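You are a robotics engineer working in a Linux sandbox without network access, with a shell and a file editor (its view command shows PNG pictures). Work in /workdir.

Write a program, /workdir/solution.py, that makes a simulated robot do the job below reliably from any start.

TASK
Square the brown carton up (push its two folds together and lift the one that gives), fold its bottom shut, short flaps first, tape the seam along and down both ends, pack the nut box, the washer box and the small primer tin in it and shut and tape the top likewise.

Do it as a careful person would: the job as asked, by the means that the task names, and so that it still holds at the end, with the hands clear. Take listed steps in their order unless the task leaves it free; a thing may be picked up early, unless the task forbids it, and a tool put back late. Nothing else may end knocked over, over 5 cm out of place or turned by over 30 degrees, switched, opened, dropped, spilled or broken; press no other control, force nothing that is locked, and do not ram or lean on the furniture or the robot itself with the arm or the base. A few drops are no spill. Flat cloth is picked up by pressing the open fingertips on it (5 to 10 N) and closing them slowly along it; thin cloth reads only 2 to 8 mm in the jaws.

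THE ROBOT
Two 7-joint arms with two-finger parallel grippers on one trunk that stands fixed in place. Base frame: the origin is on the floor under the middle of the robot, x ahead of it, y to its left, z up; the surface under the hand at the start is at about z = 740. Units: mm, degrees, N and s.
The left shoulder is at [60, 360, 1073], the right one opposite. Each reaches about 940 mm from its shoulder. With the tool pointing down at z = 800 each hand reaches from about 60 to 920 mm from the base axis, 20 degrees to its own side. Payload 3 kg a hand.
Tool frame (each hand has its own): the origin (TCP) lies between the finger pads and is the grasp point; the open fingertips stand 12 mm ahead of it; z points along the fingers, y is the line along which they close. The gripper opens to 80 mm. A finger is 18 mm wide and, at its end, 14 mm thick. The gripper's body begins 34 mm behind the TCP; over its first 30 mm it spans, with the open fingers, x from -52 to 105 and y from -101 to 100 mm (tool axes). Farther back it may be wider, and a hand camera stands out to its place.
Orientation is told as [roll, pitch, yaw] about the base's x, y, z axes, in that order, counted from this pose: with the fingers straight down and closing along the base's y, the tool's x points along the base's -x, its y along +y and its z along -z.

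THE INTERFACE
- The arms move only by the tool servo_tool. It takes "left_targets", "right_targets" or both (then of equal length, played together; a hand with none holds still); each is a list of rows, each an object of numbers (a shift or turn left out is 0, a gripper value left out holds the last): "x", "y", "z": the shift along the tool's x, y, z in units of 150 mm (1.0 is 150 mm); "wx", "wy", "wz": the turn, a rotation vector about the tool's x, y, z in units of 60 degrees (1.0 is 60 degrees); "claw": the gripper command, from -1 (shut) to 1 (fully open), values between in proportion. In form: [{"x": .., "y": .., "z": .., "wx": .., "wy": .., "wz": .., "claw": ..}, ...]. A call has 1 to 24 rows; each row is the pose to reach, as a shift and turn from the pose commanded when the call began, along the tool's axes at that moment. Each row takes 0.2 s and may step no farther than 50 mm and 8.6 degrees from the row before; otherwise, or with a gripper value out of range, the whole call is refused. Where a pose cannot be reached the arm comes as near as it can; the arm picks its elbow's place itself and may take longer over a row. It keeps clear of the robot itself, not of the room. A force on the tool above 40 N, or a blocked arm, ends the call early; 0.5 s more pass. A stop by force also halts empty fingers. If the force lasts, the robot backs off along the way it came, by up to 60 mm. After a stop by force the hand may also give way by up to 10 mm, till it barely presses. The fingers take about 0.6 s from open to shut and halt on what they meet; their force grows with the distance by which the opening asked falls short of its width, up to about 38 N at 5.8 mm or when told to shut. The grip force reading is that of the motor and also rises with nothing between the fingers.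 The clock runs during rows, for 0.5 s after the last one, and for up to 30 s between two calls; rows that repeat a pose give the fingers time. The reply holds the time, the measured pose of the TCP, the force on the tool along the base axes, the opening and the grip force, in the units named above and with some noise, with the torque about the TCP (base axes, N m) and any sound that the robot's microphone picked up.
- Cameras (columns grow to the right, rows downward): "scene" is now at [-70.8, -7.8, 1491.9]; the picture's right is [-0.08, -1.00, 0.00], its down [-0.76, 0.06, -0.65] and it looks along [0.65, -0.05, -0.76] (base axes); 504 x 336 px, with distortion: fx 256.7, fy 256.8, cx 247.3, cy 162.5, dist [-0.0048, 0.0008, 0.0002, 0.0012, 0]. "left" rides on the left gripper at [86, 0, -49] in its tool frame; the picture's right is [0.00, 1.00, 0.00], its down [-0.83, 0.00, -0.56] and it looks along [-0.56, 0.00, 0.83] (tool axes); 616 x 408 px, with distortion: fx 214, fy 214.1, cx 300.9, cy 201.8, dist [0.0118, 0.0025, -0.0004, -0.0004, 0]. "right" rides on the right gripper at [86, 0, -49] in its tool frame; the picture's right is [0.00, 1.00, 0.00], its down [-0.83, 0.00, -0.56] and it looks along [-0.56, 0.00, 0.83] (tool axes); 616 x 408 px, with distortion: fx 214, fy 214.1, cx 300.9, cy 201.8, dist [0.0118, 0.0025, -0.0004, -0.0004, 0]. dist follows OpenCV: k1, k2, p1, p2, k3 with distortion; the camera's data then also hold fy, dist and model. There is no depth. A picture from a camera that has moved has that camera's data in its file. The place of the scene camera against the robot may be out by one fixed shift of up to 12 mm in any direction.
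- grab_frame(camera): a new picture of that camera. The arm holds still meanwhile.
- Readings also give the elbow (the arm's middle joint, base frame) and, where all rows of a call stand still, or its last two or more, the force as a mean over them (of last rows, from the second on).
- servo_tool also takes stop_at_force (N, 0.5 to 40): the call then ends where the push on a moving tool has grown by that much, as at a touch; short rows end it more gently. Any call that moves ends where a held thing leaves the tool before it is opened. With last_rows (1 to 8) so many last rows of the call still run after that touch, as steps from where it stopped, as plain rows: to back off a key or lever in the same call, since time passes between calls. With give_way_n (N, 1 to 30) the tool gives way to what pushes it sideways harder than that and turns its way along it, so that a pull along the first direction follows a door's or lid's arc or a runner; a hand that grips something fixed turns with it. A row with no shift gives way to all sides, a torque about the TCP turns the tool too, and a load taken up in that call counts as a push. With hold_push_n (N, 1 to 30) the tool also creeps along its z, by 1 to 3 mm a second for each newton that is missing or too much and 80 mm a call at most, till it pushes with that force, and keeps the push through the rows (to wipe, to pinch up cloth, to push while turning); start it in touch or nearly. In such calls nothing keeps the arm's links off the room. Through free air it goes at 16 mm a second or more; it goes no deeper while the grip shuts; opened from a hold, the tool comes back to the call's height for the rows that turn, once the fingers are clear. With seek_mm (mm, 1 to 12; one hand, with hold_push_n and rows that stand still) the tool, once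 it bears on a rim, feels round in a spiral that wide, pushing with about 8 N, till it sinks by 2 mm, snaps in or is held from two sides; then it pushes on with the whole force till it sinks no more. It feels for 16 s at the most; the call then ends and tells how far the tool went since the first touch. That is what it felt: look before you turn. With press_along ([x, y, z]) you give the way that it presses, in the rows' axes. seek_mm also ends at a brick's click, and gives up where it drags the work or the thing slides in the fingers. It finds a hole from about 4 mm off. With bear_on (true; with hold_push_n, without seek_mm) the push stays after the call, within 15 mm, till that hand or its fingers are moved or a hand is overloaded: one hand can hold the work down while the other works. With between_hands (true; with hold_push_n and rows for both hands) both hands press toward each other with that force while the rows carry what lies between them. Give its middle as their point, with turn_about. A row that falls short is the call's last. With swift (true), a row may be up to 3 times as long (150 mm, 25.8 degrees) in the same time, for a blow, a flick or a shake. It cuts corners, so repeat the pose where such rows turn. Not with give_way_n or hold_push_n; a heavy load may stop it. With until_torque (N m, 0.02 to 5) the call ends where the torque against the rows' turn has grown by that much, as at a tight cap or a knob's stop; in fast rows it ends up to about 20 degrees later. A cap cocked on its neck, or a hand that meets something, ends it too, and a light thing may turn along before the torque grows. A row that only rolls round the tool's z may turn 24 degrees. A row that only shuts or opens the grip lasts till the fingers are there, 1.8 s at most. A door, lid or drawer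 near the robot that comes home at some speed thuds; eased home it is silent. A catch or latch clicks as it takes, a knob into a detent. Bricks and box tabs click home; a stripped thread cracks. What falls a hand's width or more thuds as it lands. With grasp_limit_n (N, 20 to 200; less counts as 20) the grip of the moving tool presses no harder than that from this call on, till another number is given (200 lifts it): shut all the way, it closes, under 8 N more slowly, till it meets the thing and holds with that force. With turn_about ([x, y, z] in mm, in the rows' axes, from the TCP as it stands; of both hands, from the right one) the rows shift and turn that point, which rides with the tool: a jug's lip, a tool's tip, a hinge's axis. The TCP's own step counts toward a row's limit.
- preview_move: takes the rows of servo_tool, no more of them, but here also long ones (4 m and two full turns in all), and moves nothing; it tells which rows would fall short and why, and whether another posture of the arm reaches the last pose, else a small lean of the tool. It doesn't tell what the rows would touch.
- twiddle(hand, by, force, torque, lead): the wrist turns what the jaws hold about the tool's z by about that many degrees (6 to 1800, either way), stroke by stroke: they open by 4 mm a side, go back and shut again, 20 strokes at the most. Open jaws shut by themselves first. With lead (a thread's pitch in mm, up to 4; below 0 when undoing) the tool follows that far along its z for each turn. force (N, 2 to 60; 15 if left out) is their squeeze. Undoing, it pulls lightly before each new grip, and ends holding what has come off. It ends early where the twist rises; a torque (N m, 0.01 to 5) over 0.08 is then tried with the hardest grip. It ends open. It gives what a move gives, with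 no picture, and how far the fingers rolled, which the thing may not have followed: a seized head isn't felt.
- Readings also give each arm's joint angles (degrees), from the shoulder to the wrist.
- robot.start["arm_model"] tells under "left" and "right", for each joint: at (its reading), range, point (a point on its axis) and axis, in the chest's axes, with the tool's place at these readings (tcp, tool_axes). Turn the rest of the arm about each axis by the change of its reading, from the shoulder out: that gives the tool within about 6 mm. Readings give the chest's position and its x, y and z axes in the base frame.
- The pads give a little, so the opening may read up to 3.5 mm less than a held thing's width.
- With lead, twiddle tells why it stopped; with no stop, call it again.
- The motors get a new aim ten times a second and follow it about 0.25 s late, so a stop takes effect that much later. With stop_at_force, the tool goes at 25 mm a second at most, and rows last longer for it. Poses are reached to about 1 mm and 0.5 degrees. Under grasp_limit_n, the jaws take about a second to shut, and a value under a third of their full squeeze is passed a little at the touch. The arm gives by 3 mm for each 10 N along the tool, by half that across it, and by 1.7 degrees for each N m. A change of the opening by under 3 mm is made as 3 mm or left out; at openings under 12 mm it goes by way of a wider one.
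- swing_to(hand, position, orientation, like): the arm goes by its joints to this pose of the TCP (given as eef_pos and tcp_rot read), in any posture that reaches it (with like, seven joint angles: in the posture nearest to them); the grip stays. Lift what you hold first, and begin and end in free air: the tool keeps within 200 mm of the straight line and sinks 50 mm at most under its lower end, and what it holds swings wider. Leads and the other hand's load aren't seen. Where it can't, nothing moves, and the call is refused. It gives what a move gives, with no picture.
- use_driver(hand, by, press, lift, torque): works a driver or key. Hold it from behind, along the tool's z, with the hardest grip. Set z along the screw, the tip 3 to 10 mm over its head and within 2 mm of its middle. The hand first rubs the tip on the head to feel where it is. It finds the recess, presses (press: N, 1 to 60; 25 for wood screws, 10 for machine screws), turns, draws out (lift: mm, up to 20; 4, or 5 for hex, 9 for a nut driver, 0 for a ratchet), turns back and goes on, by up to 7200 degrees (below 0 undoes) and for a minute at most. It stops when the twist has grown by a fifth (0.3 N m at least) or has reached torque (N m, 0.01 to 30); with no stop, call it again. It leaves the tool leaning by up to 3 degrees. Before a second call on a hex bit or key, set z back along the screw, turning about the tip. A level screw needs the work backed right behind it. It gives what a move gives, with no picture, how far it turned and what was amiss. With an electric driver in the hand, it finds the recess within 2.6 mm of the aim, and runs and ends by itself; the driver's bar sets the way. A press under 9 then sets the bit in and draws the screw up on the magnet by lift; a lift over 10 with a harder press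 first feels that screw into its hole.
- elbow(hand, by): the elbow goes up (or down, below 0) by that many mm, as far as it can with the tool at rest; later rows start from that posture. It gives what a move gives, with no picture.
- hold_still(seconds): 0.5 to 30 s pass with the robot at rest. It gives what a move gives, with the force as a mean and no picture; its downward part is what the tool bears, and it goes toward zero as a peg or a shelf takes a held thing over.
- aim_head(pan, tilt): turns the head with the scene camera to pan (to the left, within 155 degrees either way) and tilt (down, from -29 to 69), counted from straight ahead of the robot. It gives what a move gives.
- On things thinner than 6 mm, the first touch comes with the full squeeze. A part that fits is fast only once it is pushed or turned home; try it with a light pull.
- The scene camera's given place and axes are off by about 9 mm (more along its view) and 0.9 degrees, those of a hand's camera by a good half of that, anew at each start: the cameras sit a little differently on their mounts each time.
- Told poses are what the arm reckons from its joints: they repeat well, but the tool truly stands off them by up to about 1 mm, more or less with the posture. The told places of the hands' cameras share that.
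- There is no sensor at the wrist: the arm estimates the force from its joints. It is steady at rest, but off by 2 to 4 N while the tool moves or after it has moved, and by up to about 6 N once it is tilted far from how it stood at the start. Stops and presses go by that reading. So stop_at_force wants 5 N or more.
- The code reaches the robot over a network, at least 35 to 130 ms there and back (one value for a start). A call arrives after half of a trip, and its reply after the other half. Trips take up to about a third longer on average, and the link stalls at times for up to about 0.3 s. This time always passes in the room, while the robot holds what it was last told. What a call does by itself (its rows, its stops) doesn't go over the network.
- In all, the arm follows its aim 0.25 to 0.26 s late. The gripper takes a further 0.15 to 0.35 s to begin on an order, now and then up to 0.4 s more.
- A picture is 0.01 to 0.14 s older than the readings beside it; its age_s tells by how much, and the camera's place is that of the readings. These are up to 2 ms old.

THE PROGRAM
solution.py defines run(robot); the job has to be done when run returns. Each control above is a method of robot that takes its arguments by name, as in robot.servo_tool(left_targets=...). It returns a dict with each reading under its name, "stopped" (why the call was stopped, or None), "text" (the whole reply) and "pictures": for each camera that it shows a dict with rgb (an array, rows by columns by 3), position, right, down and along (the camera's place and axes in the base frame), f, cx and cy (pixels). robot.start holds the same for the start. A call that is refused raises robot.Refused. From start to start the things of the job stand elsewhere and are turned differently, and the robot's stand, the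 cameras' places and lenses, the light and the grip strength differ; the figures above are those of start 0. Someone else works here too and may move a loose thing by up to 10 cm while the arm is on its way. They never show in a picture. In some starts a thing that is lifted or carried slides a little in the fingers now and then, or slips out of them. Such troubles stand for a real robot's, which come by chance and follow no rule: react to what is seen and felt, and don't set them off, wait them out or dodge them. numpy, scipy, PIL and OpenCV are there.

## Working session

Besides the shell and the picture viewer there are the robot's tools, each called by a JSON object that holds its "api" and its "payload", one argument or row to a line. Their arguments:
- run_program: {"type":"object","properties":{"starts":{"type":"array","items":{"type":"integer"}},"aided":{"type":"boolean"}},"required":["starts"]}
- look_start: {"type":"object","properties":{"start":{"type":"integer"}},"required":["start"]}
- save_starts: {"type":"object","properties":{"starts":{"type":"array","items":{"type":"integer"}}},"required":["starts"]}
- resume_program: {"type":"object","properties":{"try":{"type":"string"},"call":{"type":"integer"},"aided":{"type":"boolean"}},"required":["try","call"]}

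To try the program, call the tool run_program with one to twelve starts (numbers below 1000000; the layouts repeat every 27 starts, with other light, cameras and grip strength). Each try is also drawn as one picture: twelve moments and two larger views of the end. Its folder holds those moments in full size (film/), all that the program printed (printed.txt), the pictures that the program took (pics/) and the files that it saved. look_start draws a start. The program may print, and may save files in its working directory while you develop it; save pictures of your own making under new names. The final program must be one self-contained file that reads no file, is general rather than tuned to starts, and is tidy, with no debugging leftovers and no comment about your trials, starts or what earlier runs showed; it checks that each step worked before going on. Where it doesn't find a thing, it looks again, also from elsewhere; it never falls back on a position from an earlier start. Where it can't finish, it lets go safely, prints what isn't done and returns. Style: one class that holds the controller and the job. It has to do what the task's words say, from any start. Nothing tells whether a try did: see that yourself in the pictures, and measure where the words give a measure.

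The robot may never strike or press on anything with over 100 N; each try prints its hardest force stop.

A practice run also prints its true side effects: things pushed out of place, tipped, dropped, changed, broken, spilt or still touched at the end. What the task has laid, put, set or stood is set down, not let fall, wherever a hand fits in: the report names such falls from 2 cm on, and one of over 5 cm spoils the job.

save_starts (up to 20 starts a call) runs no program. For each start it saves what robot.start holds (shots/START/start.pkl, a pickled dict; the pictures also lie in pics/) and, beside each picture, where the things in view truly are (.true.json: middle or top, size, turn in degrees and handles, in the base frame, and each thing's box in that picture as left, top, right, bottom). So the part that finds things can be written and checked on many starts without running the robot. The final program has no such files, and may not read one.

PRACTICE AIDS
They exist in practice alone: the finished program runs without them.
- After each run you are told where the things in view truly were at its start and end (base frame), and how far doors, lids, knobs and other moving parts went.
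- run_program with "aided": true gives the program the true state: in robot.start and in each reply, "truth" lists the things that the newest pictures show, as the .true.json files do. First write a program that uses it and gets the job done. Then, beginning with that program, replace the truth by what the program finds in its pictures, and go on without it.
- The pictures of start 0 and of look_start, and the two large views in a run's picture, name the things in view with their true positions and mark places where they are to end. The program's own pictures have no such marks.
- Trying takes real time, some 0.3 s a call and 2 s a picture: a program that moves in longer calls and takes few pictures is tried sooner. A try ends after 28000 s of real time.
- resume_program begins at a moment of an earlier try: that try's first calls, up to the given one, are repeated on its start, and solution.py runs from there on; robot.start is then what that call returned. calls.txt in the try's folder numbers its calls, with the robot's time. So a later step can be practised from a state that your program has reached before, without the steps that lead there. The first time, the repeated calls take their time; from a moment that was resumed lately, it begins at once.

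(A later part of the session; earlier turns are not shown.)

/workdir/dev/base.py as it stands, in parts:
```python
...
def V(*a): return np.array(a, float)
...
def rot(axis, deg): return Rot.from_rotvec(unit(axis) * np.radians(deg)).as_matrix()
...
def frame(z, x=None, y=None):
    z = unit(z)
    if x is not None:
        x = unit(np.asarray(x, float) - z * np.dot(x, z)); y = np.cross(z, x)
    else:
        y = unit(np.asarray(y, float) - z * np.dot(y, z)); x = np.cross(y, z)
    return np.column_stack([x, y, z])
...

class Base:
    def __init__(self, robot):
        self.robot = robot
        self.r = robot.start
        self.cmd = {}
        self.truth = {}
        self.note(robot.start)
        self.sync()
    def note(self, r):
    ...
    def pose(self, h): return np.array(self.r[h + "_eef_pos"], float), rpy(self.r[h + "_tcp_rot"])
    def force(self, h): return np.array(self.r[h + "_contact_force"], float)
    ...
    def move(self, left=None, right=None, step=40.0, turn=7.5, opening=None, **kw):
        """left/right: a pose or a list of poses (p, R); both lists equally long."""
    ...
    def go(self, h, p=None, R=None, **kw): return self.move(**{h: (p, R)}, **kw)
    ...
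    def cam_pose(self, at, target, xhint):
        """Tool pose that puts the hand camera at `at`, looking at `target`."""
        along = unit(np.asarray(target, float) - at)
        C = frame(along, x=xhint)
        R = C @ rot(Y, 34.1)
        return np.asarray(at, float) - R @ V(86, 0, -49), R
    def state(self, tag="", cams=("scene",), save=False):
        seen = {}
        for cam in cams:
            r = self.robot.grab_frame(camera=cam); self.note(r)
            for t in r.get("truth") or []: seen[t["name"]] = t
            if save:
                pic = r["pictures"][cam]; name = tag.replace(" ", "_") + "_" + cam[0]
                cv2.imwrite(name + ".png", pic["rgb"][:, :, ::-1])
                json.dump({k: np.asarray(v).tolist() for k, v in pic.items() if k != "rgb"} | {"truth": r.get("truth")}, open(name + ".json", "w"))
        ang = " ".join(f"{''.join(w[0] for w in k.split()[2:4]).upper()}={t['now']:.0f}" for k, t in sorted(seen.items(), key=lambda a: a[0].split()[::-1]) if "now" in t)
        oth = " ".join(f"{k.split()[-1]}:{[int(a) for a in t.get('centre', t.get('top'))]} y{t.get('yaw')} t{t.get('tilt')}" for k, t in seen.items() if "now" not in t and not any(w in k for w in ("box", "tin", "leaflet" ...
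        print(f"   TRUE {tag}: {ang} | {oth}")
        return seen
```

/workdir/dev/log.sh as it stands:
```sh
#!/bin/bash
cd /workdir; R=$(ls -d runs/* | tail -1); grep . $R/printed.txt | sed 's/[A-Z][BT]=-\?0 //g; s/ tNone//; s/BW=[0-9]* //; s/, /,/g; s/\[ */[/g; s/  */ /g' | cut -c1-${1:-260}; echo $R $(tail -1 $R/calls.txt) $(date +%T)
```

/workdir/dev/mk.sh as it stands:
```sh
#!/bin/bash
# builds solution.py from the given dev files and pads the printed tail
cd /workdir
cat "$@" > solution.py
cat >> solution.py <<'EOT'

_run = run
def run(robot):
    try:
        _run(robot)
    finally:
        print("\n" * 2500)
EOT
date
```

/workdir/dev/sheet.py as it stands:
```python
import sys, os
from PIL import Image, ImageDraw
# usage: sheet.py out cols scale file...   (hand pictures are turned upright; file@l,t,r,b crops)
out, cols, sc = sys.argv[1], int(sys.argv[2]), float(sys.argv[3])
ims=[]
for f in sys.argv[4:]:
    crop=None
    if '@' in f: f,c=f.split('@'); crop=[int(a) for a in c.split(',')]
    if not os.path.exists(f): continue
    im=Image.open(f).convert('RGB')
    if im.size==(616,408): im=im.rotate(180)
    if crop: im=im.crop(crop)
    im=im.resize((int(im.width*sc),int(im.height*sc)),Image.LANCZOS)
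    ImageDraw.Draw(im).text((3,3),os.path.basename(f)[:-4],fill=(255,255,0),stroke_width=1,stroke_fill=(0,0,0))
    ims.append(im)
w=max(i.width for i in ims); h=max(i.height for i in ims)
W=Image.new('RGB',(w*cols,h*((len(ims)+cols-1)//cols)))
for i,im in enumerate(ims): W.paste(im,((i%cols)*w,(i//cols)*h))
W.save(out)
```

```bash
cd /workdir; cat > dev/lib2.py <<'EOF'
def cs(a): return np.cos(np.radians(a)), np.sin(np.radians(a))
def line(b, tag, cams=("scene",), save=True, q=False):
    r = b.r
    print(f"[{r['time_s']:.0f}] {tag} FL{b.force('left')} FR{b.force('right')}", f"qL{[round(a) for a in r['left_joint angles']]} qR{[round(a) for a in r['right_joint angles']]}" if q else "",
          *[l[:110] for l in r["text"].split("\n") if l.strip() and not l.startswith(("time_s", "left_", "right_", "chest", "head", "stops so")) and "joints allow" not in l])
    if cams: return b.state(tag, cams, save)
def open_tube(b, over=150):
    C = b.truth["brown carton"]; c = V(*C["centre"]); c[2] = 740
    u = rot(Z, C["yaw"]) @ X; n = rot(Z, C["yaw"]) @ Y
    RL = frame(-Z, x=-u); RR = frame(-Z, x=-n)
    def poses(a, sq=None, lift=0):
        c_, s = cs(a)
        base = c + np.interp(a, [15, 60], [0, 50]) * u + 3.3 * Z
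        if sq is None: sq = np.interp(a, [2, 7, 15, 35], [11, 11, 5, 0])
        Rr = rot(n, np.interp(a, [20, 40, 65, 85, 95, 115], [11, 16, 16, 10, 10, -2])) @ RR
        r = 170 - np.interp(a, [75, 92, 110, 130], [0, 4, 4, 1]) + lift
        hinge = base + 120 * u + r * (c_ * u + s * Z)
        p_pad = hinge + 3.3 * s * u - Rr @ V(0, -40, np.interp(a, [2, 20, 65], [7, 4, 1])) - sq * u
        p_top = hinge + 3.3 * Z - 76.5 * u - Rr @ V(0, 40, 11)
        k = np.interp(a, [70, 85], [0, 1])
        if a <= 50: pl = base - 120 * u + (sq - 3 * s) * u - RL @ V(-9, 0, 11)
        else: pl = base - 120 * u + 70 * (c_ * u + s * Z) + 3.3 * (c_ * Z - s * u) - RL @ V(-52, 0, -44)
        return (pl, RL), (p_pad * (1 - k) + p_top * k, Rr)
    L, R = poses(2, -8)
    b.move(left=[(L[0] + 80 * Z, L[1]), (L[0] + 20 * Z, L[1])], right=[(R[0] + 80 * Z, R[1]), (R[0] + 20 * Z, R[1])], opening=dict(left=50, right=80))
    b.move(left=L, right=R, step=7); line(b, "down", ())
    L, R = poses(2); b.move(left=L, right=R, step=4); line(b, "squeeze", ())
    def to(a0, a):
        P = [poses(x) for x in np.linspace(a0, a, max(3, int(abs(a - a0) / 3)))]
        b.move(left=[p[0] for p in P], right=[p[1] for p in P], step=12); line(b, f"a{a}", ("right",))
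    to(2, 20); to(20, 60); to(60, 80); to(80, 92)
    L = b.cmd["left"]
    b.move(left=[(L[0] - 10 * u, L[1]), (L[0] - 20 * u + 50 * Z, L[1]), (L[0] - 220 * u + 150 * Z, L[1])]); line(b, "alone", ("left",))
    b.move(right=[poses(a)[1] for a in np.linspace(92, over, 15)]); line(b, "over", ("left",))
    b.move(right=[poses(a, lift=np.interp(a, [85, 110, 130], [15, 7, 0]))[1] for a in np.linspace(over, 85, 15)])
    b.go("right", b.cmd["right"][0] + 60 * Z); line(b, "rest", ("left", "scene"))
def wall_pose(at, inward, xdir, gam):
    """fingertips on a wall; gam>0 leans the camera toward the wall"""
    R = frame(inward, x=xdir) @ rot(Y, -gam)
    return at - inward * (11 * cs(gam)[0] + 9 * abs(cs(gam)[1])) + xdir * 11 * cs(gam)[1], R
def stand_up(b, goal, yaw1):
    C = b.truth["brown carton"]; m0 = V(*C["centre"]); m0[2] = 740 + 88.3; yaw0 = C["yaw"]
    def hands(m, yaw, pitch, gap):
        K = rot(Z, yaw) @ rot(X, -pitch); out = {}
        for h, sg in (("left", -1), ("right", 1)):
            p, R = wall_pose(V(sg * (123.3 + gap), 0, 15), -sg * X, cs(40)[0] * Z - cs(40)[1] * Y, 15)
            out[h] = (m + K @ p, K @ R)
        return out
    def path(W, **kw):
        P = [hands(*w) for w in W]
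        return b.move(left=[p["left"] for p in P], right=[p["right"] for p in P], **kw)
    path([(m0 + 200 * Z, yaw0, 0, 70), (m0, yaw0, 0, 60)], opening=60); line(b, "beside", ("left",), q=True)
    path([(m0, yaw0, 0, -5)], step=8); line(b, "hold", ("scene",), q=True)
    m1 = np.r_[goal, 740 + 137.3]
    def at(a):
        m = m0 + (m1 - m0) * a / 90; m[2] = 740 + 88.3 * cs(a)[0] + 137.3 * cs(a)[1] + 12
        return m, yaw0 + (yaw1 - yaw0) * a / 90, a, -5
    path([at(a) for a in np.linspace(0, 90, 16)], step=25); line(b, "turned", ("scene",), q=True)
    path([(m1, yaw1, 90, -5), (m1, yaw1, 90, 5), (m1, yaw1, 90, 15)], step=5)
    path([(m1, yaw1, 90, 60), (m1 + 200 * Z, yaw1, 60, 60)]); line(b, "stood", ("scene", "left", "right"), q=True)
EOF
cat > dev/p2.py <<'EOF'
def run(robot):
    b = Base(robot)
    open_tube(b)
    stand_up(b, V(560, -170), -65)
EOF
dev/mk.sh dev/base.py dev/lib2.py dev/p2.py
```

```text
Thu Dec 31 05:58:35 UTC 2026
```

{"api": "run_program", "payload": {
  "starts": [6],
  "aided": true
}}

```text
start 6: the program ran to its end; ended at 43 s after 31 calls; force stops 2, the hardest at 44 N; side effects: none; picture: runs/015_start6/film.png
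truly, at the start (base frame, mm): brown carton middle [597.0, -196.0, 742.0], turned -75.0 degrees; nut box middle [475.0, 95.0, 759.0], turned -86.0 degrees; brown carton inside top [554.0, -207.0, 828.0], turned -75.0 degrees; washer box middle [745.0, 122.0, 756.0], turned 1.0 degrees; small primer tin middle [546.0, 265.0, 760.0], turned 28.0 degrees; brown carton back bottom flap middle [550.0, -384.0, 752.0], turned to 0.0 degrees (shut 90.0, open 0.0); brown carton back wall middle [641.0, -360.0, 752.0], turned to 178.0 degrees (shut 90.0, open 0.0); brown carton front bottom flap middle [507.0, -220.0, 742.0], turned to 0.0 degrees (shut 90.0, open 0.0); brown carton back top flap middle [732.0, -336.0, 752.0], turned to 0.0 degrees (shut 90.0, open 0.0); brown carton left bottom flap middle [501.0, -185.0, 749.0], turned to 0.0 degrees (shut 90.0, open 0.0); brown carton left wall middle [588.0, -162.0, 749.0], turned to 2.0 degrees (shut 90.0, open 0.0); red tape gun middle [599.0, -646.0, 769.0], turned 1.0 degrees; brown carton front top flap middle [688.0, -171.0, 742.0], turned to 0.0 degrees (shut 90.0, open 0.0); brown carton left top flap middle [675.0, -139.0, 749.0], turned to 0.0 degrees (shut 90.0, open 0.0)
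truly, at the end (base frame, mm): brown carton middle [605.0, -217.0, 742.0], turned -76.0 degrees; nut box middle [475.0, 95.0, 759.0], turned -86.0 degrees; brown carton inside top [562.0, -228.0, 829.0], turned -76.0 degrees; washer box middle [745.0, 122.0, 756.0], turned 1.0 degrees; small primer tin middle [546.0, 265.0, 760.0], turned 28.0 degrees; brown carton back wall middle [647.0, -382.0, 752.0], turned to 178.0 degrees (shut 90.0, open 0.0); brown carton back top flap middle [738.0, -358.0, 751.0], turned to 0.4 degrees (shut 90.0, open 0.0); brown carton back bottom flap middle [556.0, -405.0, 751.0], turned to 0.4 degrees (shut 90.0, open 0.0); brown carton front top flap middle [696.0, -194.0, 742.0], turned to -0.0 degrees (shut 90.0, open 0.0); brown carton left wall middle [597.0, -183.0, 749.0], turned to 2.0 degrees (shut 90.0, open 0.0); carton leaflet middle [875.0, -157.0, 873.0], turned -73.0 degrees; brown carton left top flap middle [684.0, -161.0, 748.0], turned to 0.3 degrees (shut 90.0, open 0.0); brown carton front bottom flap middle [514.0, -240.0, 742.0], turned to -0.0 degrees (shut 90.0, open 0.0); brown carton left bottom flap middle [509.0, -205.0, 748.0], turned to 0.3 degrees (shut 90.0, open 0.0); red tape gun middle [599.0, -646.0, 769.0], turned 1.0 degrees
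truly, parts that move: brown carton back bottom flap turns from 90 (shut) to 0 (open) degrees: 0 at the start, 0 to 0.4 on the way, 0.4 at the end; brown carton back wall turns from 90 (shut) to 0 (open) degrees: 178 at the start, 177.9 to 178 on the way, 178 at the end; brown carton front bottom flap turns from 90 (shut) to 0 (open) degrees: 0 at the start, 0 to 0 on the way, -0 at the end; brown carton back top flap turns from 90 (shut) to 0 (open) degrees: 0 at the start, 0 to 0.4 on the way, 0.4 at the end; brown carton left bottom flap turns from 90 (shut) to 0 (open) degrees: 0 at the start, 0 to 0.3 on the way, 0.3 at the end; brown carton left wall turns from 90 (shut) to 0 (open) degrees: 2 at the start, 2 to 2.1 on the way, 2 at the end; brown carton front top flap turns from 90 (shut) to 0 (open) degrees: 0 at the start, 0 to 0 on the way, -0 at the end; brown carton left top flap turns from 90 (shut) to 0 (open) degrees: 0 at the start, 0 to 0.3 on the way, 0.3 at the end
```

```bash
cd /workdir; dev/log.sh
```

```text
[4] down FL[-1.3 0.4 1. ] FR[0.8 1.6 0.6] 
[6] squeeze FL[-7.7 23.8 10.8] FR[7.5 -20.3 -1.3] 
[8] a20 FL[-4. 14. 3.6] FR[3.6 -9.4 -0.7] 
 TRUE a20: LW=2 | carton:[599,-197,757] y-75.0 t7 inside:[553,-198,843] y-75.0 gun:[599,-646,769] y1.0 t0
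[10] a60 FL[-2.3 2.1 2.8] FR[0.6 -1.1 2. ] stopped in row 11 (left hand): the force on the tool passed its limit at 44 N (the readings are from after the
 TRUE a60: LW=2 | carton:[603,-210,778] y-76.0 t18 inside:[553,-195,861] y-76.0 gun:[599,-646,769] y1.0 t0
[12] a80 FL[-1. -0.8 0.6] FR[0.4 1.7 0.6] stopped in row 4 (left hand): the force on the tool passed its limit at 44 N (the readings are from after the 
 TRUE a80: LW=2 | carton:[605,-217,742] y-76.0 t0 inside:[562,-228,829] y-76.0 gun:[599,-646,769] y1.0 t0
[14] a92 FL[1.3 0.9 0.2] FR[1. 0.3 -0.2] 
 TRUE a92: LW=2 | carton:[605,-217,742] y-76.0 t0 inside:[562,-228,829] y-76.0 gun:[599,-646,769] y1.0 t0
[17] alone FL[0. -0.3 -1.5] FR[0.2 1.5 -0.1] 
 TRUE alone: LW=2 | carton:[605,-217,742] y-76.0 t0 inside:[562,-228,829] y-76.0 gun:[599,-646,769] y1.0 t0
[20] over FL[-0.3 -0.2 -0.9] FR[0. 0.8 0.9] 
 TRUE over: LW=2 | carton:[605,-217,742] y-76.0 t0 inside:[562,-228,829] y-76.0
[25] rest FL[0.6 -0.7 -0.7] FR[-0.8 1.1 -0.3] 
 TRUE rest: LW=2 | carton:[605,-217,742] y-76.0 t0 inside:[562,-228,829] y-76.0 gun:[599,-646,769] y1.0 t0
[32] beside FL[-0.7 1.1 0.5] FR[0.3 4.2 -0.9] qL[6,36,23,124,134,54,-34] qR[-25,52,3,89,60,97,-6]
 TRUE beside: LW=2 | carton:[605,-217,742] y-76.0 t0 inside:[562,-228,829] y-76.0 gun:[599,-646,769] y1.0 t0
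[34] hold FL[1.5 -0.4 -2.1] FR[0.2 3. -1.6] qL[12,41,24,114,138,48,-34] qR[-22,47,5,99,63,91,-9]
 TRUE hold: LW=2 | carton:[605,-217,742] y-76.0 t0 inside:[562,-228,829] y-76.0 gun:[599,-646,769] y1.0 t0
[38] turned FL[1.1 2.1 0.2] FR[0.4 3.7 0.2] qL[-10,34,42,127,120,48,60] qR[-10,56,0,75,50,116,87]
 TRUE turned: LW=2 | carton:[605,-217,742] y-76.0 t0 inside:[562,-228,829] y-76.0 gun:[599,-646,769] y1.0 t0
[42] stood FL[0.1 2. -2.2] FR[0.8 3.8 -1.8] qL[-18,-16,47,144,121,53,69] qR[-17,41,2,71,53,124,72]
 TRUE stood: LW=2 | carton:[605,-217,742] y-76.0 t0 inside:[562,-228,829] y-76.0 gun:[599,-646,769] y1.0 t0
runs/015_start6 31 42.8 s grab_frame 05:59:21
```

```bash
cd /workdir; cat > dev/e9.py <<'EOF'
def run(robot):
    b = Base(robot)
    first = True
    for tl, zl, tr, zr in ((0, 1, 11, 5), (8, 2.5, 11, 5), (0, 1, 11, 9), (8, 2.5, 11, 9)):
        C = b.truth["brown carton"]; c = V(*C["centre"]); c[2] = 740
        u = rot(Z, C["yaw"]) @ X; n = rot(Z, C["yaw"]) @ Y
        RL = rot(n, -tl) @ frame(-Z, x=-u); RR = rot(n, tr) @ frame(-Z, x=-n)
        def P(sq, lift=0, up=0):
            return dict(left=(c + (sq - 120) * u + (zl + up) * Z - RL @ V(-9, 0, 11), RL), right=(c + (290 - sq) * u + (zr + lift + up) * Z - RR @ V(0, -40, 11), RR))
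        b.move(**P(-10, 0, 60 if first else 20), opening=dict(left=50, right=80))
        if first:
            b.move(**P(-10, 0, 6), step=15)
            for k in range(3, -4, -1):
                Q = P(-10, -zr + zl, k - zl); Q["right"] = (Q["right"][0], RR); b.move(**Q); print(k, b.force("left"), b.pose("left")[0][2], b.force("right"), (b.pose("right")[0] + RR @ V(0, -54, 11))[2].round(1))
                if k == 3: zr0 = zr
                if b.force("right")[2] > 12: break
            b.move(**P(-10, 0, 6), step=15)
        first = False
        b.move(**P(-8), step=7)
        print("variant", tl, zl, tr, zr)
        b.move(**P(3), step=3); b.move(**P(3, 5), step=3)
        for sq in (3, 5, 7, 9, 11, 14):
            b.move(**P(sq, 5), step=2); r = b.r
            t = {t["name"]: t for t in robot.grab_frame(camera="right")["truth"]}
            a = 180 - t["brown carton back wall"]["now"]
            print("   ", sq, b.force("left"), b.force("right"), b.pose("left")[0] - b.cmd["left"][0], b.pose("right")[0] - b.cmd["right"][0], round(a, 1))
            if a > 3.5: break
        b.move(**P(-8), step=3); b.move(**P(-10, 0, 30)); b.state("after", ("right", "left"))
        R = frame(-Z, x=-n); b.go("right", c + 120 * u + 50 * Z, R); b.go("right", c + 120 * u + 20 * Z, R, step=8); b.go("right", c + 120 * u + 50 * Z, R); b.state("flat", ("right", "left"))
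EOF
dev/mk.sh dev/base.py dev/lib2.py dev/e9.py
```

```text
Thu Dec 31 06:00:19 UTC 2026
```

{"api": "run_program", "payload": {
  "starts": [6],
  "aided": true
}}

```text
start 6: the program ran to its end; ended at 75 s after 101 calls; force stops 3, the hardest at 42 N; side effects: none; picture: runs/016_start6/film.png
truly, at the start (base frame, mm): brown carton middle [597.0, -196.0, 742.0], turned -75.0 degrees; nut box middle [475.0, 95.0, 759.0], turned -86.0 degrees; brown carton inside top [554.0, -207.0, 828.0], turned -75.0 degrees; washer box middle [745.0, 122.0, 756.0], turned 1.0 degrees; small primer tin middle [546.0, 265.0, 760.0], turned 28.0 degrees; brown carton back bottom flap middle [550.0, -384.0, 752.0], turned to 0.0 degrees (shut 90.0, open 0.0); brown carton back wall middle [641.0, -360.0, 752.0], turned to 178.0 degrees (shut 90.0, open 0.0); brown carton front bottom flap middle [507.0, -220.0, 742.0], turned to 0.0 degrees (shut 90.0, open 0.0); brown carton back top flap middle [732.0, -336.0, 752.0], turned to 0.0 degrees (shut 90.0, open 0.0); brown carton left bottom flap middle [501.0, -185.0, 749.0], turned to 0.0 degrees (shut 90.0, open 0.0); brown carton left wall middle [588.0, -162.0, 749.0], turned to 2.0 degrees (shut 90.0, open 0.0); red tape gun middle [599.0, -646.0, 769.0], turned 1.0 degrees; brown carton front top flap middle [688.0, -171.0, 742.0], turned to 0.0 degrees (shut 90.0, open 0.0); brown carton left top flap middle [675.0, -139.0, 749.0], turned to 0.0 degrees (shut 90.0, open 0.0)
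truly, at the end (base frame, mm): brown carton middle [598.0, -197.0, 742.0], turned -75.0 degrees; nut box middle [475.0, 95.0, 759.0], turned -86.0 degrees; brown carton inside top [555.0, -208.0, 828.0], turned -75.0 degrees; washer box middle [745.0, 122.0, 756.0], turned 1.0 degrees; small primer tin middle [546.0, 265.0, 760.0], turned 28.0 degrees; brown carton back wall middle [642.0, -361.0, 752.0], turned to 178.0 degrees (shut 90.0, open 0.0); brown carton left wall middle [589.0, -163.0, 749.0], turned to 2.0 degrees (shut 90.0, open 0.0); brown carton back top flap middle [733.0, -336.0, 752.0], turned to 0.0 degrees (shut 90.0, open 0.0); brown carton back bottom flap middle [551.0, -385.0, 752.0], turned to 0.0 degrees (shut 90.0, open 0.0); brown carton left bottom flap middle [502.0, -186.0, 749.0], turned to 0.0 degrees (shut 90.0, open 0.0); brown carton left top flap middle [676.0, -139.0, 749.0], turned to 0.0 degrees (shut 90.0, open 0.0); brown carton front top flap middle [689.0, -172.0, 742.0], turned to 0.0 degrees (shut 90.0, open 0.0); brown carton front bottom flap middle [507.0, -221.0, 742.0], turned to 0.1 degrees (shut 90.0, open 0.0); carton leaflet middle [875.0, -157.0, 873.0], turned -73.0 degrees; red tape gun middle [599.0, -646.0, 769.0], turned 1.0 degrees
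truly, parts that move: brown carton back bottom flap turns from 90 (shut) to 0 (open) degrees: 0 at the start, 0 to 0 on the way, 0 at the end; brown carton back wall turns from 90 (shut) to 0 (open) degrees: 178 at the start, 174.9 to 178 on the way, 178 at the end; brown carton front bottom flap turns from 90 (shut) to 0 (open) degrees: 0 at the start, 0 to 0.1 on the way, 0.1 at the end; brown carton back top flap turns from 90 (shut) to 0 (open) degrees: 0 at the start, 0 to 0 on the way, 0 at the end; brown carton left bottom flap turns from 90 (shut) to 0 (open) degrees: 0 at the start, 0 to 0 on the way, 0 at the end; brown carton left wall turns from 90 (shut) to 0 (open) degrees: 2 at the start, 2 to 5.2 on the way, 2 at the end; brown carton front top flap turns from 90 (shut) to 0 (open) degrees: 0 at the start, 0 to 0 on the way, 0 at the end; brown carton left top flap turns from 90 (shut) to 0 (open) degrees: 0 at the start, 0 to 0 on the way, 0 at the end
```

```bash
cd /workdir; dev/log.sh 130
```

```text
3 [1.2 1.1 1.2] 753.9 [-0.8 2.2 3.3] 740.7
2 [1.7 2.4 1.8] 752.6 [-1.3 2.2 5.8] 740.5
1 [0.9 2.3 3. ] 752.4 [-1.4 2. 5.7] 740.4
0 [1.2 2.3 4.2] 752.4 [-2.2 2.2 7.7] 740.3
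-1 [0.7 2.9 6.1] 752.4 [-3.1 2.5 9.7] 740.2
-2 [0. 3.3 8.3] 752.4 [-4. 2.9 11.7] 740.0
-3 [-0.5 3.8 10. ] 752.4 [-4.9 3.3 13.7] 739.8
variant 0 1 11 5
 3 [-2.2 6.3 4.7] [2.3 -4.6 -1.1] [-0.2 2.2 0.4] [0.7 -2.3 0.1] 2.0
 5 [-3.6 10.7 6.9] [3.5 -8.8 -1. ] [0.4 3.6 0.6] [0.9 -5.1 0.4] 2.0
 7 [-4.2 14.2 7.8] [4.3 -11.7 -1. ] [0.1 5.5 0.6] [1.2 -7. 0.3] 2.0
 9 [-4.9 17.8 9.8] [6. -16.8 -0.3] [1.1 6.8 0.5] [1.4 -9.7 1.5] 2.0
 11 [-7.4 23.7 11.1] [6.8 -20.6 -0.5] [1.1 8.5 0.5] [1.8 -11.9 1.8] 2.0
 14 [-9. 27.9 11.4] [8.2 -25.6 -0.3] [0.7 10.9 0.6] [2.2 -15.2 2.7] 2.0
 TRUE after: LW=2 | carton:[596,-196,742] y-75.0 t0 inside:[553,-208,828] y-75.0 gun:[599,-646,769] y1.0 t0
 TRUE flat: LW=2 | carton:[596,-196,742] y-75.0 t0 inside:[553,-208,828] y-75.0 gun:[599,-646,769] y1.0 t0
variant 8 2.5 11 5
 3 [-2.1 4.9 2.2] [0.9 -3.5 -2.2] [0.8 2.7 1.4] [0.7 -2.5 0.2] 2.0
 5 [-3.1 8.6 3.7] [2.5 -7.4 -1.8] [1.3 3.8 1.3] [0.7 -5. 0.9] 2.0
 7 [-4.4 13.1 4.9] [3.4 -12.1 -1.6] [1.3 5.6 1.2] [0.9 -7.1 0.7] 2.0
 9 [-6.5 16.6 6.5] [4.6 -15.9 -1.5] [0.9 7.4 1.2] [1.2 -9.2 2.1] 2.0
 11 [-7.1 21.8 8.1] [5.7 -19.5 -1.5] [1.3 9.1 1.2] [2. -11.4 2.6] 2.0
 14 [-10.3 29.6 10.1] [6.9 -24.6 -0.6] [0.8 11.6 1.2] [2.9 -14.2 3.4] 5.1
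 TRUE after: LW=2 | carton:[597,-196,742] y-75.0 t0 inside:[554,-208,828] y-75.0 gun:[599,-646,769] y1.0 t0
 TRUE flat: LW=2 | carton:[597,-196,742] y-75.0 t0 inside:[554,-208,828] y-75.0 gun:[599,-646,769] y1.0 t0
variant 0 1 11 9
 3 [-2.4 7.5 3.8] [1.7 -4.1 -1.9] [0.2 2.4 0.5] [0.8 -2.6 0.8] 2.0
 5 [-3.4 10.9 4.2] [3.6 -7.7 -1.7] [0.5 3.8 0.4] [1.2 -5. 0.7] 2.0
 7 [-4.3 16. 5.8] [4.1 -11.4 -1.7] [0.3 5.4 0.4] [1.7 -6.9 1.4] 4.1
 TRUE after: LW=2 | carton:[598,-196,742] y-75.0 t0 inside:[554,-208,828] y-75.0 gun:[599,-646,769] y1.0 t0
 TRUE flat: LW=2 | carton:[598,-196,742] y-75.0 t0 inside:[555,-208,828] y-75.0 gun:[599,-646,769] y1.0 t0
variant 8 2.5 11 9
 3 [-2.1 5.4 2.8] [1.9 -4. -0.9] [-0.2 1.6 1.5] [0.1 -3.2 1.2] 2.0
 5 [-2.9 9.6 4.1] [2.9 -7.7 -1.1] [-0.4 3.1 1.5] [1. -5.3 1.1] 2.0
 7 [-4.5 11.4 5.2] [3.2 -10.7 -0.6] [-0.1 4.6 1.3] [1.5 -7.6 2. ] 3.2
 9 [-6.7 17.1 7. ] [5.1 -15.4 -0.5] [-0.3 6.4 1.3] [1.7 -9.7 2.4] 3.4
 11 [-7.7 20.9 7.8] [5.6 -19.2 -0.6] [-0.1 7.8 1.4] [2.1 -11.8 3.4] 3.8
 TRUE after: LW=2 | carton:[598,-197,742] y-75.0 t0 inside:[555,-208,828] y-75.0 gun:[599,-646,769] y1.0 t0
 TRUE flat: LW=2 | carton:[598,-197,742] y-75.0 t0 inside:[555,-208,828] y-75.0 gun:[599,-646,769] y1.0 t0
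runs/016_start6 101 75.1 s grab_frame 06:01:54
```

```bash
cd /workdir; python3 - <<'EOF'
s=open('dev/lib2.py').read()
a=s.index("    def poses(a, sq=None"); b=s.index("    L, R = poses(2, -8)")
s=s[:a]+'''    def poses(a, sq=None, lift=0):
        c_, s = cs(a)
        base = c + np.interp(a, [20, 60], [0, 50]) * u + 3.3 * Z
        if sq is None: sq = np.interp(a, [2, 7, 15, 35], [11, 11, 5, 0])
        Rr = rot(n, np.interp(a, [10, 50, 75, 115], [11, 5, 1.5, -2])) @ RR
        r = 170 - np.interp(a, [15, 35, 80, 92, 110, 130], [0, 3, 3, 4, 4, 1]) + lift
        pr = base + 120 * u + r * (c_ * u + s * Z) - sq * u - np.interp(a, [2, 20], [1.2, 0]) * Z - Rr @ V(0, -40, 12.4)
        Rl = rot(n, -8) @ RL
        if a <= 60: pl = base - 120 * u + (sq - 2.5 * s) * u + np.interp(a, [10, 20], [-1.5, 0.5]) * Z - Rl @ V(-9, 0, 12.4)
        else: pl = base - 120 * u + 70 * (c_ * u + s * Z) + 3.3 * (c_ * Z - s * u) - Rl @ V(-52, 0, -44)
        return (pl, Rl), (pr, Rr)
'''+s[b:]
open('dev/lib2.py','w').write(s)
EOF
dev/mk.sh dev/base.py dev/lib2.py dev/p2.py
```

```text
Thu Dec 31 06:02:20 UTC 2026
```

{"api": "run_program", "payload": {
  "starts": [6],
  "aided": true
}}

```text
start 6: the program ran to its end; ended at 41 s after 31 calls; force stops 2, the hardest at 59 N; side effects: none; picture: runs/017_start6/film.png
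truly, at the start (base frame, mm): brown carton middle [597.0, -196.0, 742.0], turned -75.0 degrees; nut box middle [475.0, 95.0, 759.0], turned -86.0 degrees; brown carton inside top [554.0, -207.0, 828.0], turned -75.0 degrees; washer box middle [745.0, 122.0, 756.0], turned 1.0 degrees; small primer tin middle [546.0, 265.0, 760.0], turned 28.0 degrees; brown carton back bottom flap middle [550.0, -384.0, 752.0], turned to 0.0 degrees (shut 90.0, open 0.0); brown carton back wall middle [641.0, -360.0, 752.0], turned to 178.0 degrees (shut 90.0, open 0.0); brown carton front bottom flap middle [507.0, -220.0, 742.0], turned to 0.0 degrees (shut 90.0, open 0.0); brown carton back top flap middle [732.0, -336.0, 752.0], turned to 0.0 degrees (shut 90.0, open 0.0); brown carton left bottom flap middle [501.0, -185.0, 749.0], turned to 0.0 degrees (shut 90.0, open 0.0); brown carton left wall middle [588.0, -162.0, 749.0], turned to 2.0 degrees (shut 90.0, open 0.0); red tape gun middle [599.0, -646.0, 769.0], turned 1.0 degrees; brown carton front top flap middle [688.0, -171.0, 742.0], turned to 0.0 degrees (shut 90.0, open 0.0); brown carton left top flap middle [675.0, -139.0, 749.0], turned to 0.0 degrees (shut 90.0, open 0.0)
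truly, at the end (base frame, mm): brown carton middle [480.0, -205.0, 876.0], turned -65.0 degrees; nut box middle [475.0, 95.0, 759.0], turned -86.0 degrees; brown carton inside top [558.0, -168.0, 921.0], turned -65.0 degrees; washer box middle [745.0, 122.0, 756.0], turned 1.0 degrees; small primer tin middle [546.0, 265.0, 760.0], turned 28.0 degrees; brown carton right bottom flap middle [611.0, -280.0, 966.0], turned to 0.0 degrees (shut 90.0, open 0.0); brown carton left bottom flap middle [507.0, -59.0, 966.0], turned to 0.0 degrees (shut 90.0, open 0.0); brown carton right wall middle [611.0, -280.0, 876.0], turned to 88.8 degrees (shut 90.0, open 0.0); brown carton left wall middle [507.0, -59.0, 876.0], turned to 88.8 degrees (shut 90.0, open 0.0); brown carton back bottom flap middle [638.0, -135.0, 970.0], turned to 0.0 degrees (shut 90.0, open 0.0); brown carton front bottom flap middle [480.0, -205.0, 970.0], turned to 0.1 degrees (shut 90.0, open 0.0); brown carton back wall middle [638.0, -135.0, 876.0], turned to 91.2 degrees (shut 90.0, open 0.0); brown carton right top flap middle [611.0, -280.0, 787.0], turned to 0.0 degrees (shut 90.0, open 0.0); brown carton left top flap middle [507.0, -59.0, 787.0], turned to 0.0 degrees (shut 90.0, open 0.0); brown carton back top flap middle [638.0, -135.0, 783.0], turned to -0.0 degrees (shut 90.0, open 0.0); brown carton front top flap middle [480.0, -205.0, 783.0], turned to 0.2 degrees (shut 90.0, open 0.0)
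truly, parts that move: brown carton back bottom flap turns from 90 (shut) to 0 (open) degrees: 0 at the start, 0 to 0 on the way, 0 at the end; brown carton back wall turns from 90 (shut) to 0 (open) degrees: 178 at the start, 45 to 178 on the way, 91.2 at the end; brown carton front bottom flap turns from 90 (shut) to 0 (open) degrees: 0 at the start, 0 to 0.1 on the way, 0.1 at the end; brown carton back top flap turns from 90 (shut) to 0 (open) degrees: 0 at the start, 0 to 0 on the way, -0 at the end; brown carton left bottom flap turns from 90 (shut) to 0 (open) degrees: 0 at the start, 0 to 0 on the way, 0 at the end; brown carton left wall turns from 90 (shut) to 0 (open) degrees: 2 at the start, 2 to 135 on the way, 88.8 at the end; brown carton front top flap turns from 90 (shut) to 0 (open) degrees: 0 at the start, 0 to 0.2 on the way, 0.2 at the end; brown carton left top flap turns from 90 (shut) to 0 (open) degrees: 0 at the start, 0 to 0 on the way, 0 at the end
```

```bash
cd /workdir; sed -i 's/"box", "tin", "leaflet"/"box", "tin", "leaflet", *self.mute/; s/^class Base:/class Base:\n    mute = ("gun",)/' dev/base.py; dev/log.sh 200
```

```text
[4] down FL[-1.4 0.8 2.7] FR[0.7 1.7 0.2] 
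[6] squeeze FL[-5.4 23.3 10.1] FR[6.7 -19.9 -0.8] 
[8] a20 FL[-0.7 6.5 2.5] FR[1.8 -6.9 -0.3] 
 TRUE a20: LW=20 | carton:[596,-197,742] y-75.0 t0 inside:[553,-209,829] y-75.0 gun:[599,-646,769] y1.0 t0
[11] a60 FL[0. 5.4 0.7] FR[0.3 -3.3 0.7] 
 TRUE a60: LW=59 | carton:[608,-243,742] y-75.0 t0 inside:[565,-255,828] y-75.0 gun:[599,-646,769] y1.0 t0
[13] a80 FL[-1.3 3.1 1.8] FR[0.1 -5.9 5.7] 
 TRUE a80: LW=78 RW=78 | carton:[608,-240,742] y-75.0 t0 inside:[565,-252,828] y-75.0
[14] a92 FL[-1.1 3.2 0.4] FR[-2.8 -4.2 11.6] 
 TRUE a92: LW=90 RW=90 | carton:[609,-241,742] y-74.0 t0 inside:[566,-253,828] y-74.0
[17] alone FL[-0.7 -1. 1.7] FR[-0.5 -1.1 11.5] 
 TRUE alone: LW=90 RW=90 | inside:[566,-253,828] y-74.0
[21] over FL[-0.6 0.3 0.6] FR[-0.1 1.6 2.8] stopped in row 15 (right hand): the force on the tool passed its limit at 59 N (the readings are from after th
 TRUE over: LW=135 RW=135 | carton:[614,-236,742] y-74.0 t0 inside:[571,-248,828] y-74.0
[23] rest FL[1.6 0.5 1.1] FR[-1.9 0.8 -1.1] 
 TRUE rest: LW=85 RW=85 | carton:[615,-234,742] y-74.0 t0 inside:[572,-247,828] y-74.0
[30] beside FL[0.8 1.4 -0.9] FR[0. 2.8 -0.9] qL[2,39,30,121,137,49,-39] qR[-25,56,1,81,59,100,-4]
 TRUE beside: LW=78 RW=78 | carton:[615,-234,742] y-74.0 t0 gun:[599,-646,769] y1.0 t0
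[33] hold FL[-4.4 15.9 1. ] FR[3.8 -7.4 -2.1] qL[8,44,30,111,140,43,-39] qR[-20,50,1,92,62,95,-7]
 TRUE hold: LW=89 RW=89 | carton:[614,-232,742] y-73.0 t0 gun:[599,-646,769] y1.0 t0
[37] turned FL[-5.2 13.7 -2.3] FR[5.5 -7.6 -0.5] qL[-23,42,54,127,116,40,55] qR[-8,56,-3,74,51,117,86]
 TRUE turned: LW=90 RW=90 | carton:[481,-206,889] y-65.0 t90 inside:[560,-170,934] y-65.0
[41] stood FL[1. 1.1 -1.2] FR[0.2 3.3 -0.2] qL[-34,-24,62,144,123,60,74] qR[-14,40,-2,72,55,124,71]
 TRUE stood: LW=89 RW=89 | carton:[480,-205,876] y-65.0 t90 inside:[558,-168,921] y-65.0
runs/017_start6 31 41.1 s grab_frame 06:03:16
```

```bash
cd /workdir; R=runs/017_start6; python3 dev/sheet.py pics/a.png 3 1 $R/rest_l.png $R/hold_s.png $R/turned_s.png $R/stood_s.png $R/stood_l.png $R/stood_r.png
```

```text
(no output)
```

View /workdir/pics/a.png

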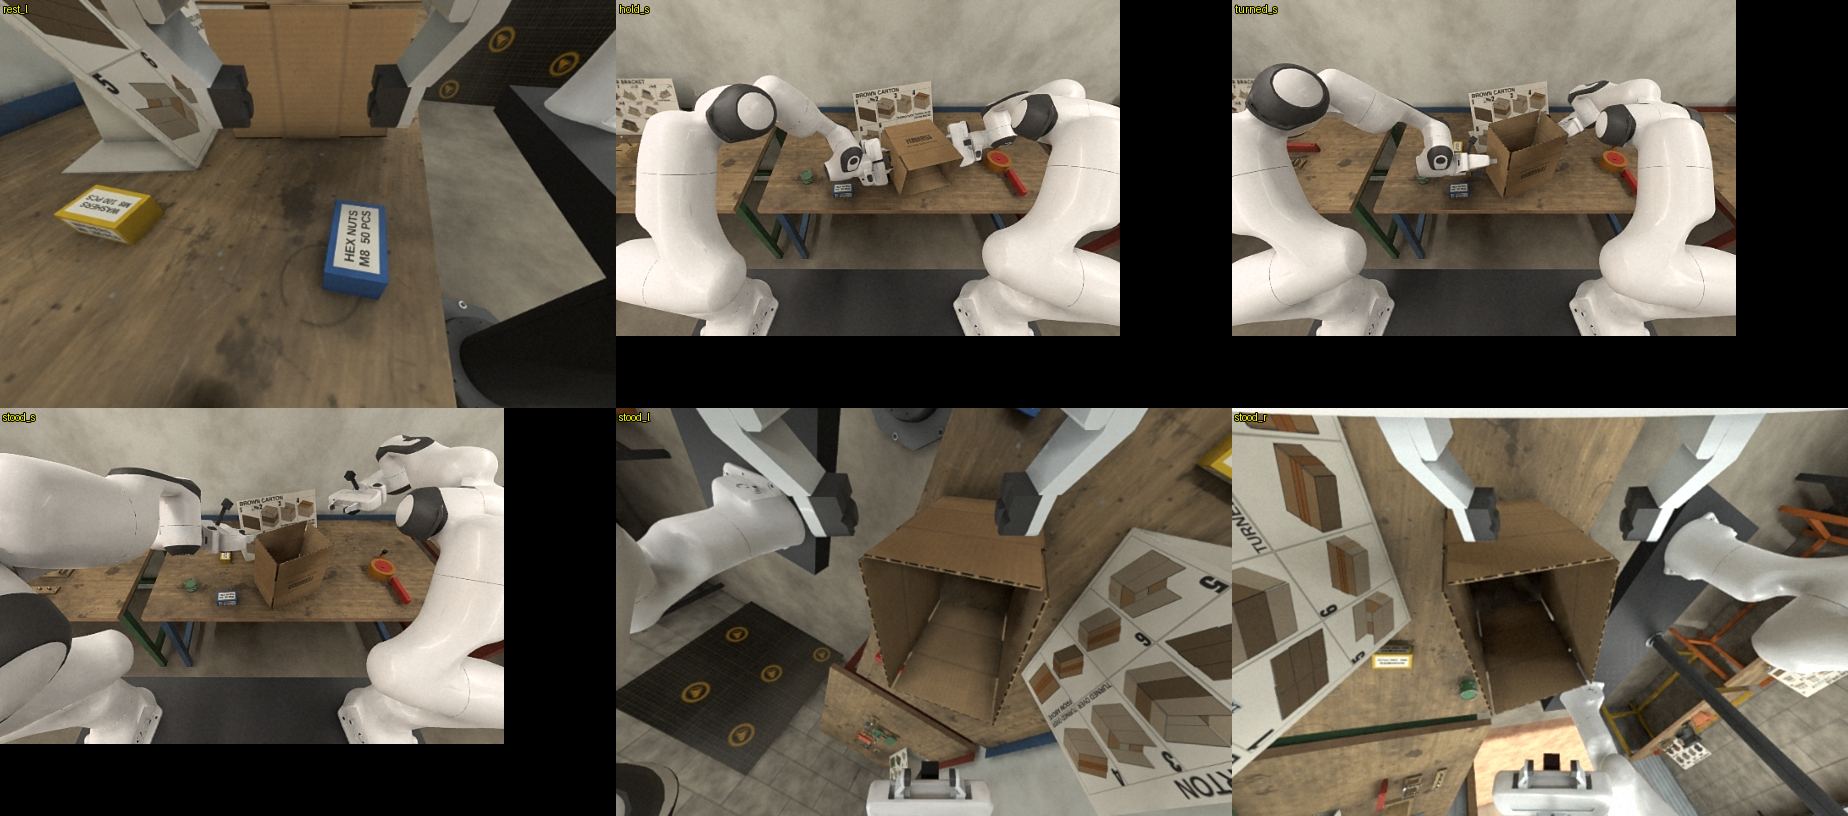

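```bash
cd /workdir; cat > dev/e10.py <<'EOF'
def run(robot):
    b = Base(robot); b.mute = ("gun", "inside")
    m = V(559.5, -170, 876.5); u = rot(Z, -65) @ X; d = rot(Z, 90) @ u
    R = frame(-Z, x=-d)
    b.move(left=b.cam_pose(m - 260 * u + 260 * Z, m + 50 * Z, u), right=(m + 170 * u + 26 * d + 200 * Z, R), opening=dict(left=80, right=0))
    def P(a, up=0):
        c, s = cs(a); h = m + 120 * u + 47 * Z + 26 * d
        r = 70 if a <= 90 else 42
        p = h + r * (c * Z - s * u) + 3.3 * (c * u + s * Z) + (14 if a <= 90 else -14) * u + (12.4 + up) * Z
        return p, R
    b.move(right=[(P(0)[0] + 30 * u, R), (P(0)[0] + 5 * u, R)]); line(b, "pre", ("left",))
    a0 = 0
    for a in (10, 25, 45, 70, 90, 110, 125):
        b.move(right=[P(x) for x in np.linspace(a0, a, 6)], stop_at_force=15); line(b, f"f{a}", ("left",)); a0 = a
        if a >= 90:
            b.move(right=[P(x) for x in np.linspace(a, 90, 4)] + [P(70), P(50), P(30)]); line(b, f"r{a}", ("left",)); 
            robot.hold_still(seconds=5); line(b, f"w{a}", ("left",), False)
            a0 = 30
    robot.hold_still(seconds=20); line(b, f"w", ("left",), False)
EOF
dev/mk.sh dev/base.py dev/lib2.py dev/e10.py
```

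```text
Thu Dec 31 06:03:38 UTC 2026
```

{"api": "resume_program", "payload": {
  "try": "017_start6",
  "call": 28,
  "aided": true
}}

```text
start 6: the program ran to its end; ended at 105 s after 31 calls; force stops 5, the hardest at 59 N; side effects: parcel right bottom is still touched; picture: runs/018_start6/film.png
truly, at the start (base frame, mm): brown carton middle [597.0, -196.0, 742.0], turned -75.0 degrees; nut box middle [475.0, 95.0, 759.0], turned -86.0 degrees; brown carton inside top [554.0, -207.0, 828.0], turned -75.0 degrees; washer box middle [745.0, 122.0, 756.0], turned 1.0 degrees; small primer tin middle [546.0, 265.0, 760.0], turned 28.0 degrees; brown carton back bottom flap middle [550.0, -384.0, 752.0], turned to 0.0 degrees (shut 90.0, open 0.0); brown carton back wall middle [641.0, -360.0, 752.0], turned to 178.0 degrees (shut 90.0, open 0.0); brown carton front bottom flap middle [507.0, -220.0, 742.0], turned to 0.0 degrees (shut 90.0, open 0.0); brown carton back top flap middle [732.0, -336.0, 752.0], turned to 0.0 degrees (shut 90.0, open 0.0); brown carton left bottom flap middle [501.0, -185.0, 749.0], turned to 0.0 degrees (shut 90.0, open 0.0); brown carton left wall middle [588.0, -162.0, 749.0], turned to 2.0 degrees (shut 90.0, open 0.0); red tape gun middle [599.0, -646.0, 769.0], turned 1.0 degrees; brown carton front top flap middle [688.0, -171.0, 742.0], turned to 0.0 degrees (shut 90.0, open 0.0); brown carton left top flap middle [675.0, -139.0, 749.0], turned to 0.0 degrees (shut 90.0, open 0.0)
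truly, at the end (base frame, mm): brown carton middle [448.0, -139.0, 876.0], turned -59.0 degrees; nut box middle [475.0, 95.0, 759.0], turned -86.0 degrees; brown carton inside top [522.0, -94.0, 921.0], turned -59.0 degrees; washer box middle [745.0, 122.0, 756.0], turned 1.0 degrees; small primer tin middle [546.0, 265.0, 760.0], turned 28.0 degrees; brown carton right bottom flap middle [589.0, -206.0, 966.0], turned to 1.1 degrees (shut 90.0, open 0.0); brown carton left bottom flap middle [464.0, 2.0, 966.0], turned to 0.0 degrees (shut 90.0, open 0.0); brown carton right wall middle [589.0, -207.0, 876.0], turned to 83.9 degrees (shut 90.0, open 0.0); brown carton back bottom flap middle [605.0, -65.0, 970.0], turned to 0.0 degrees (shut 90.0, open 0.0); brown carton left wall middle [464.0, 2.0, 876.0], turned to 83.9 degrees (shut 90.0, open 0.0); brown carton front bottom flap middle [448.0, -139.0, 970.0], turned to 0.1 degrees (shut 90.0, open 0.0); brown carton back wall middle [605.0, -65.0, 876.0], turned to 96.1 degrees (shut 90.0, open 0.0); brown carton right top flap middle [589.0, -207.0, 787.0], turned to 0.0 degrees (shut 90.0, open 0.0); brown carton back top flap middle [604.0, -66.0, 783.0], turned to 1.4 degrees (shut 90.0, open 0.0); brown carton left top flap middle [464.0, 2.0, 787.0], turned to 0.0 degrees (shut 90.0, open 0.0); brown carton front top flap middle [447.0, -139.0, 783.0], turned to -0.8 degrees (shut 90.0, open 0.0)
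truly, parts that move: brown carton back bottom flap turns from 90 (shut) to 0 (open) degrees: 0 at the start, 0 to 0 on the way, 0 at the end; brown carton back wall turns from 90 (shut) to 0 (open) degrees: 178 at the start, 45 to 178 on the way, 96.1 at the end; brown carton front bottom flap turns from 90 (shut) to 0 (open) degrees: 0 at the start, 0 to 0.1 on the way, 0.1 at the end; brown carton back top flap turns from 90 (shut) to 0 (open) degrees: 0 at the start, 0 to 1.9 on the way, 1.4 at the end; brown carton left bottom flap turns from 90 (shut) to 0 (open) degrees: 0 at the start, 0 to 0 on the way, 0 at the end; brown carton left wall turns from 90 (shut) to 0 (open) degrees: 2 at the start, 2 to 135 on the way, 83.9 at the end; brown carton front top flap turns from 90 (shut) to 0 (open) degrees: 0 at the start, -1 to 0.3 on the way, -0.8 at the end; brown carton left top flap turns from 90 (shut) to 0 (open) degrees: 0 at the start, 0 to 0 on the way, 0 at the end
```

```bash
cd /workdir; dev/log.sh 200
```

```text
[46] pre FL[1.5 5.8 -2.4] FR[-0.1 0.7 0. ] 
 TRUE pre: LW=89 RW=89 | carton:[480,-205,876] y-65.0 t90
[48] f10 FL[1.6 5.5 -2.4] FR[0.9 0.4 -0.7] 
 TRUE f10: RB=1 LW=88 RW=88 | carton:[475,-196,876] y-64.0 t90
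[50] f25 FL[2.2 5. -2.9] FR[2. -0.4 2.8] 
 TRUE f25: RB=4 LW=86 RW=86 | carton:[467,-180,876] y-63.0 t90
[52] f45 FL[2. 5.1 -2.7] FR[1.3 -1.8 4.9] 
 TRUE f45: RB=8 BT=1 LW=85 RW=85 | carton:[458,-163,876] y-62.0 t90
[54] f70 FL[3.7 2.4 -1.6] FR[0.3 0.2 0.9] stopped in row 6 (right hand): the force on the tool changed by as much as was asked; the commanded pose now l
 TRUE f70: RB=2 BT=1 LW=85 RW=85 | carton:[447,-144,876] y-59.0 t90
[55] f90 FL[2.4 1.8 -1.4] FR[0. 0.9 0.1] stopped in row 2 (right hand): the force on the tool changed by as much as was asked; the commanded pose now l
 TRUE f90: RB=2 BT=2 LW=85 RW=85 | carton:[447,-143,876] y-59.0 t90
[56] r90 FL[2.7 1. -1.9] FR[-0.1 0.4 3.6] stopped in row 2 (right hand): the force on the tool passed its limit at 48 N (the readings are from after the
 TRUE r90: RB=2 BT=2 FT=-1 LW=84 RW=84 | carton:[447,-141,876] y-59.0 t90
[56] w90 FL[2.7 1. -1.9] FR[-0.1 0.4 3.6] stopped in row 2 (right hand): the force on the tool passed its limit at 48 N (the readings are from after the
 TRUE w90: RB=2 BT=2 FT=-1 LW=84 RW=84 | carton:[447,-141,876] y-59.0 t90
[66] f110 FL[1. 2. -2.7] FR[-0.7 -0.2 2. ] stopped in row 5 (right hand): the force on the tool changed by as much as was asked; the commanded pose now l
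 TRUE f110: RB=1 BT=2 FT=-1 LW=84 RW=84 | carton:[447,-140,876] y-59.0 t90
[67] r110 FL[1.1 1.6 -2.9] FR[-0.7 0.3 3. ] stopped in row 3 (right hand): the force on the tool passed its limit at 48 N (the readings are from after the
 TRUE r110: RB=2 BT=2 LW=84 RW=84 | carton:[447,-140,876] y-59.0 t90
[67] w110 FL[1.1 1.6 -2.9] FR[-0.7 0.3 3. ] stopped in row 3 (right hand): the force on the tool passed its limit at 48 N (the readings are from after the
 TRUE w110: RB=2 BT=2 LW=84 RW=84 | carton:[447,-140,876] y-59.0 t90
[77] f125 FL[2.4 2.1 -2.4] FR[0.5 0.7 0.3] stopped in row 4 (right hand): the force on the tool changed by as much as was asked; the commanded pose now l
 TRUE f125: RB=1 BT=2 LW=84 RW=84 | carton:[447,-140,876] y-59.0 t90
[78] r125 FL[2.7 2.3 -2.1] FR[-1.5 0.2 4.6] stopped in row 2 (right hand): the force on the tool passed its limit at 48 N (the readings are from after the
 TRUE r125: RB=1 BT=1 FT=-1 LW=84 RW=84 | carton:[448,-139,876] y-59.0 t90
[78] w125 FL[2.7 2.3 -2.1] FR[-1.5 0.2 4.6] stopped in row 2 (right hand): the force on the tool passed its limit at 48 N (the readings are from after the
 TRUE w125: RB=1 BT=1 FT=-1 LW=84 RW=84 | carton:[448,-139,876] y-59.0 t90
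[78] w FL[2.7 2.3 -2.1] FR[-1.5 0.2 4.6] stopped in row 2 (right hand): the force on the tool passed its limit at 48 N (the readings are from after the
 TRUE w: RB=1 BT=1 FT=-1 LW=84 RW=84 | carton:[448,-139,876] y-59.0 t90
runs/018_start6 59 104.7 s grab_frame 06:05:33
```

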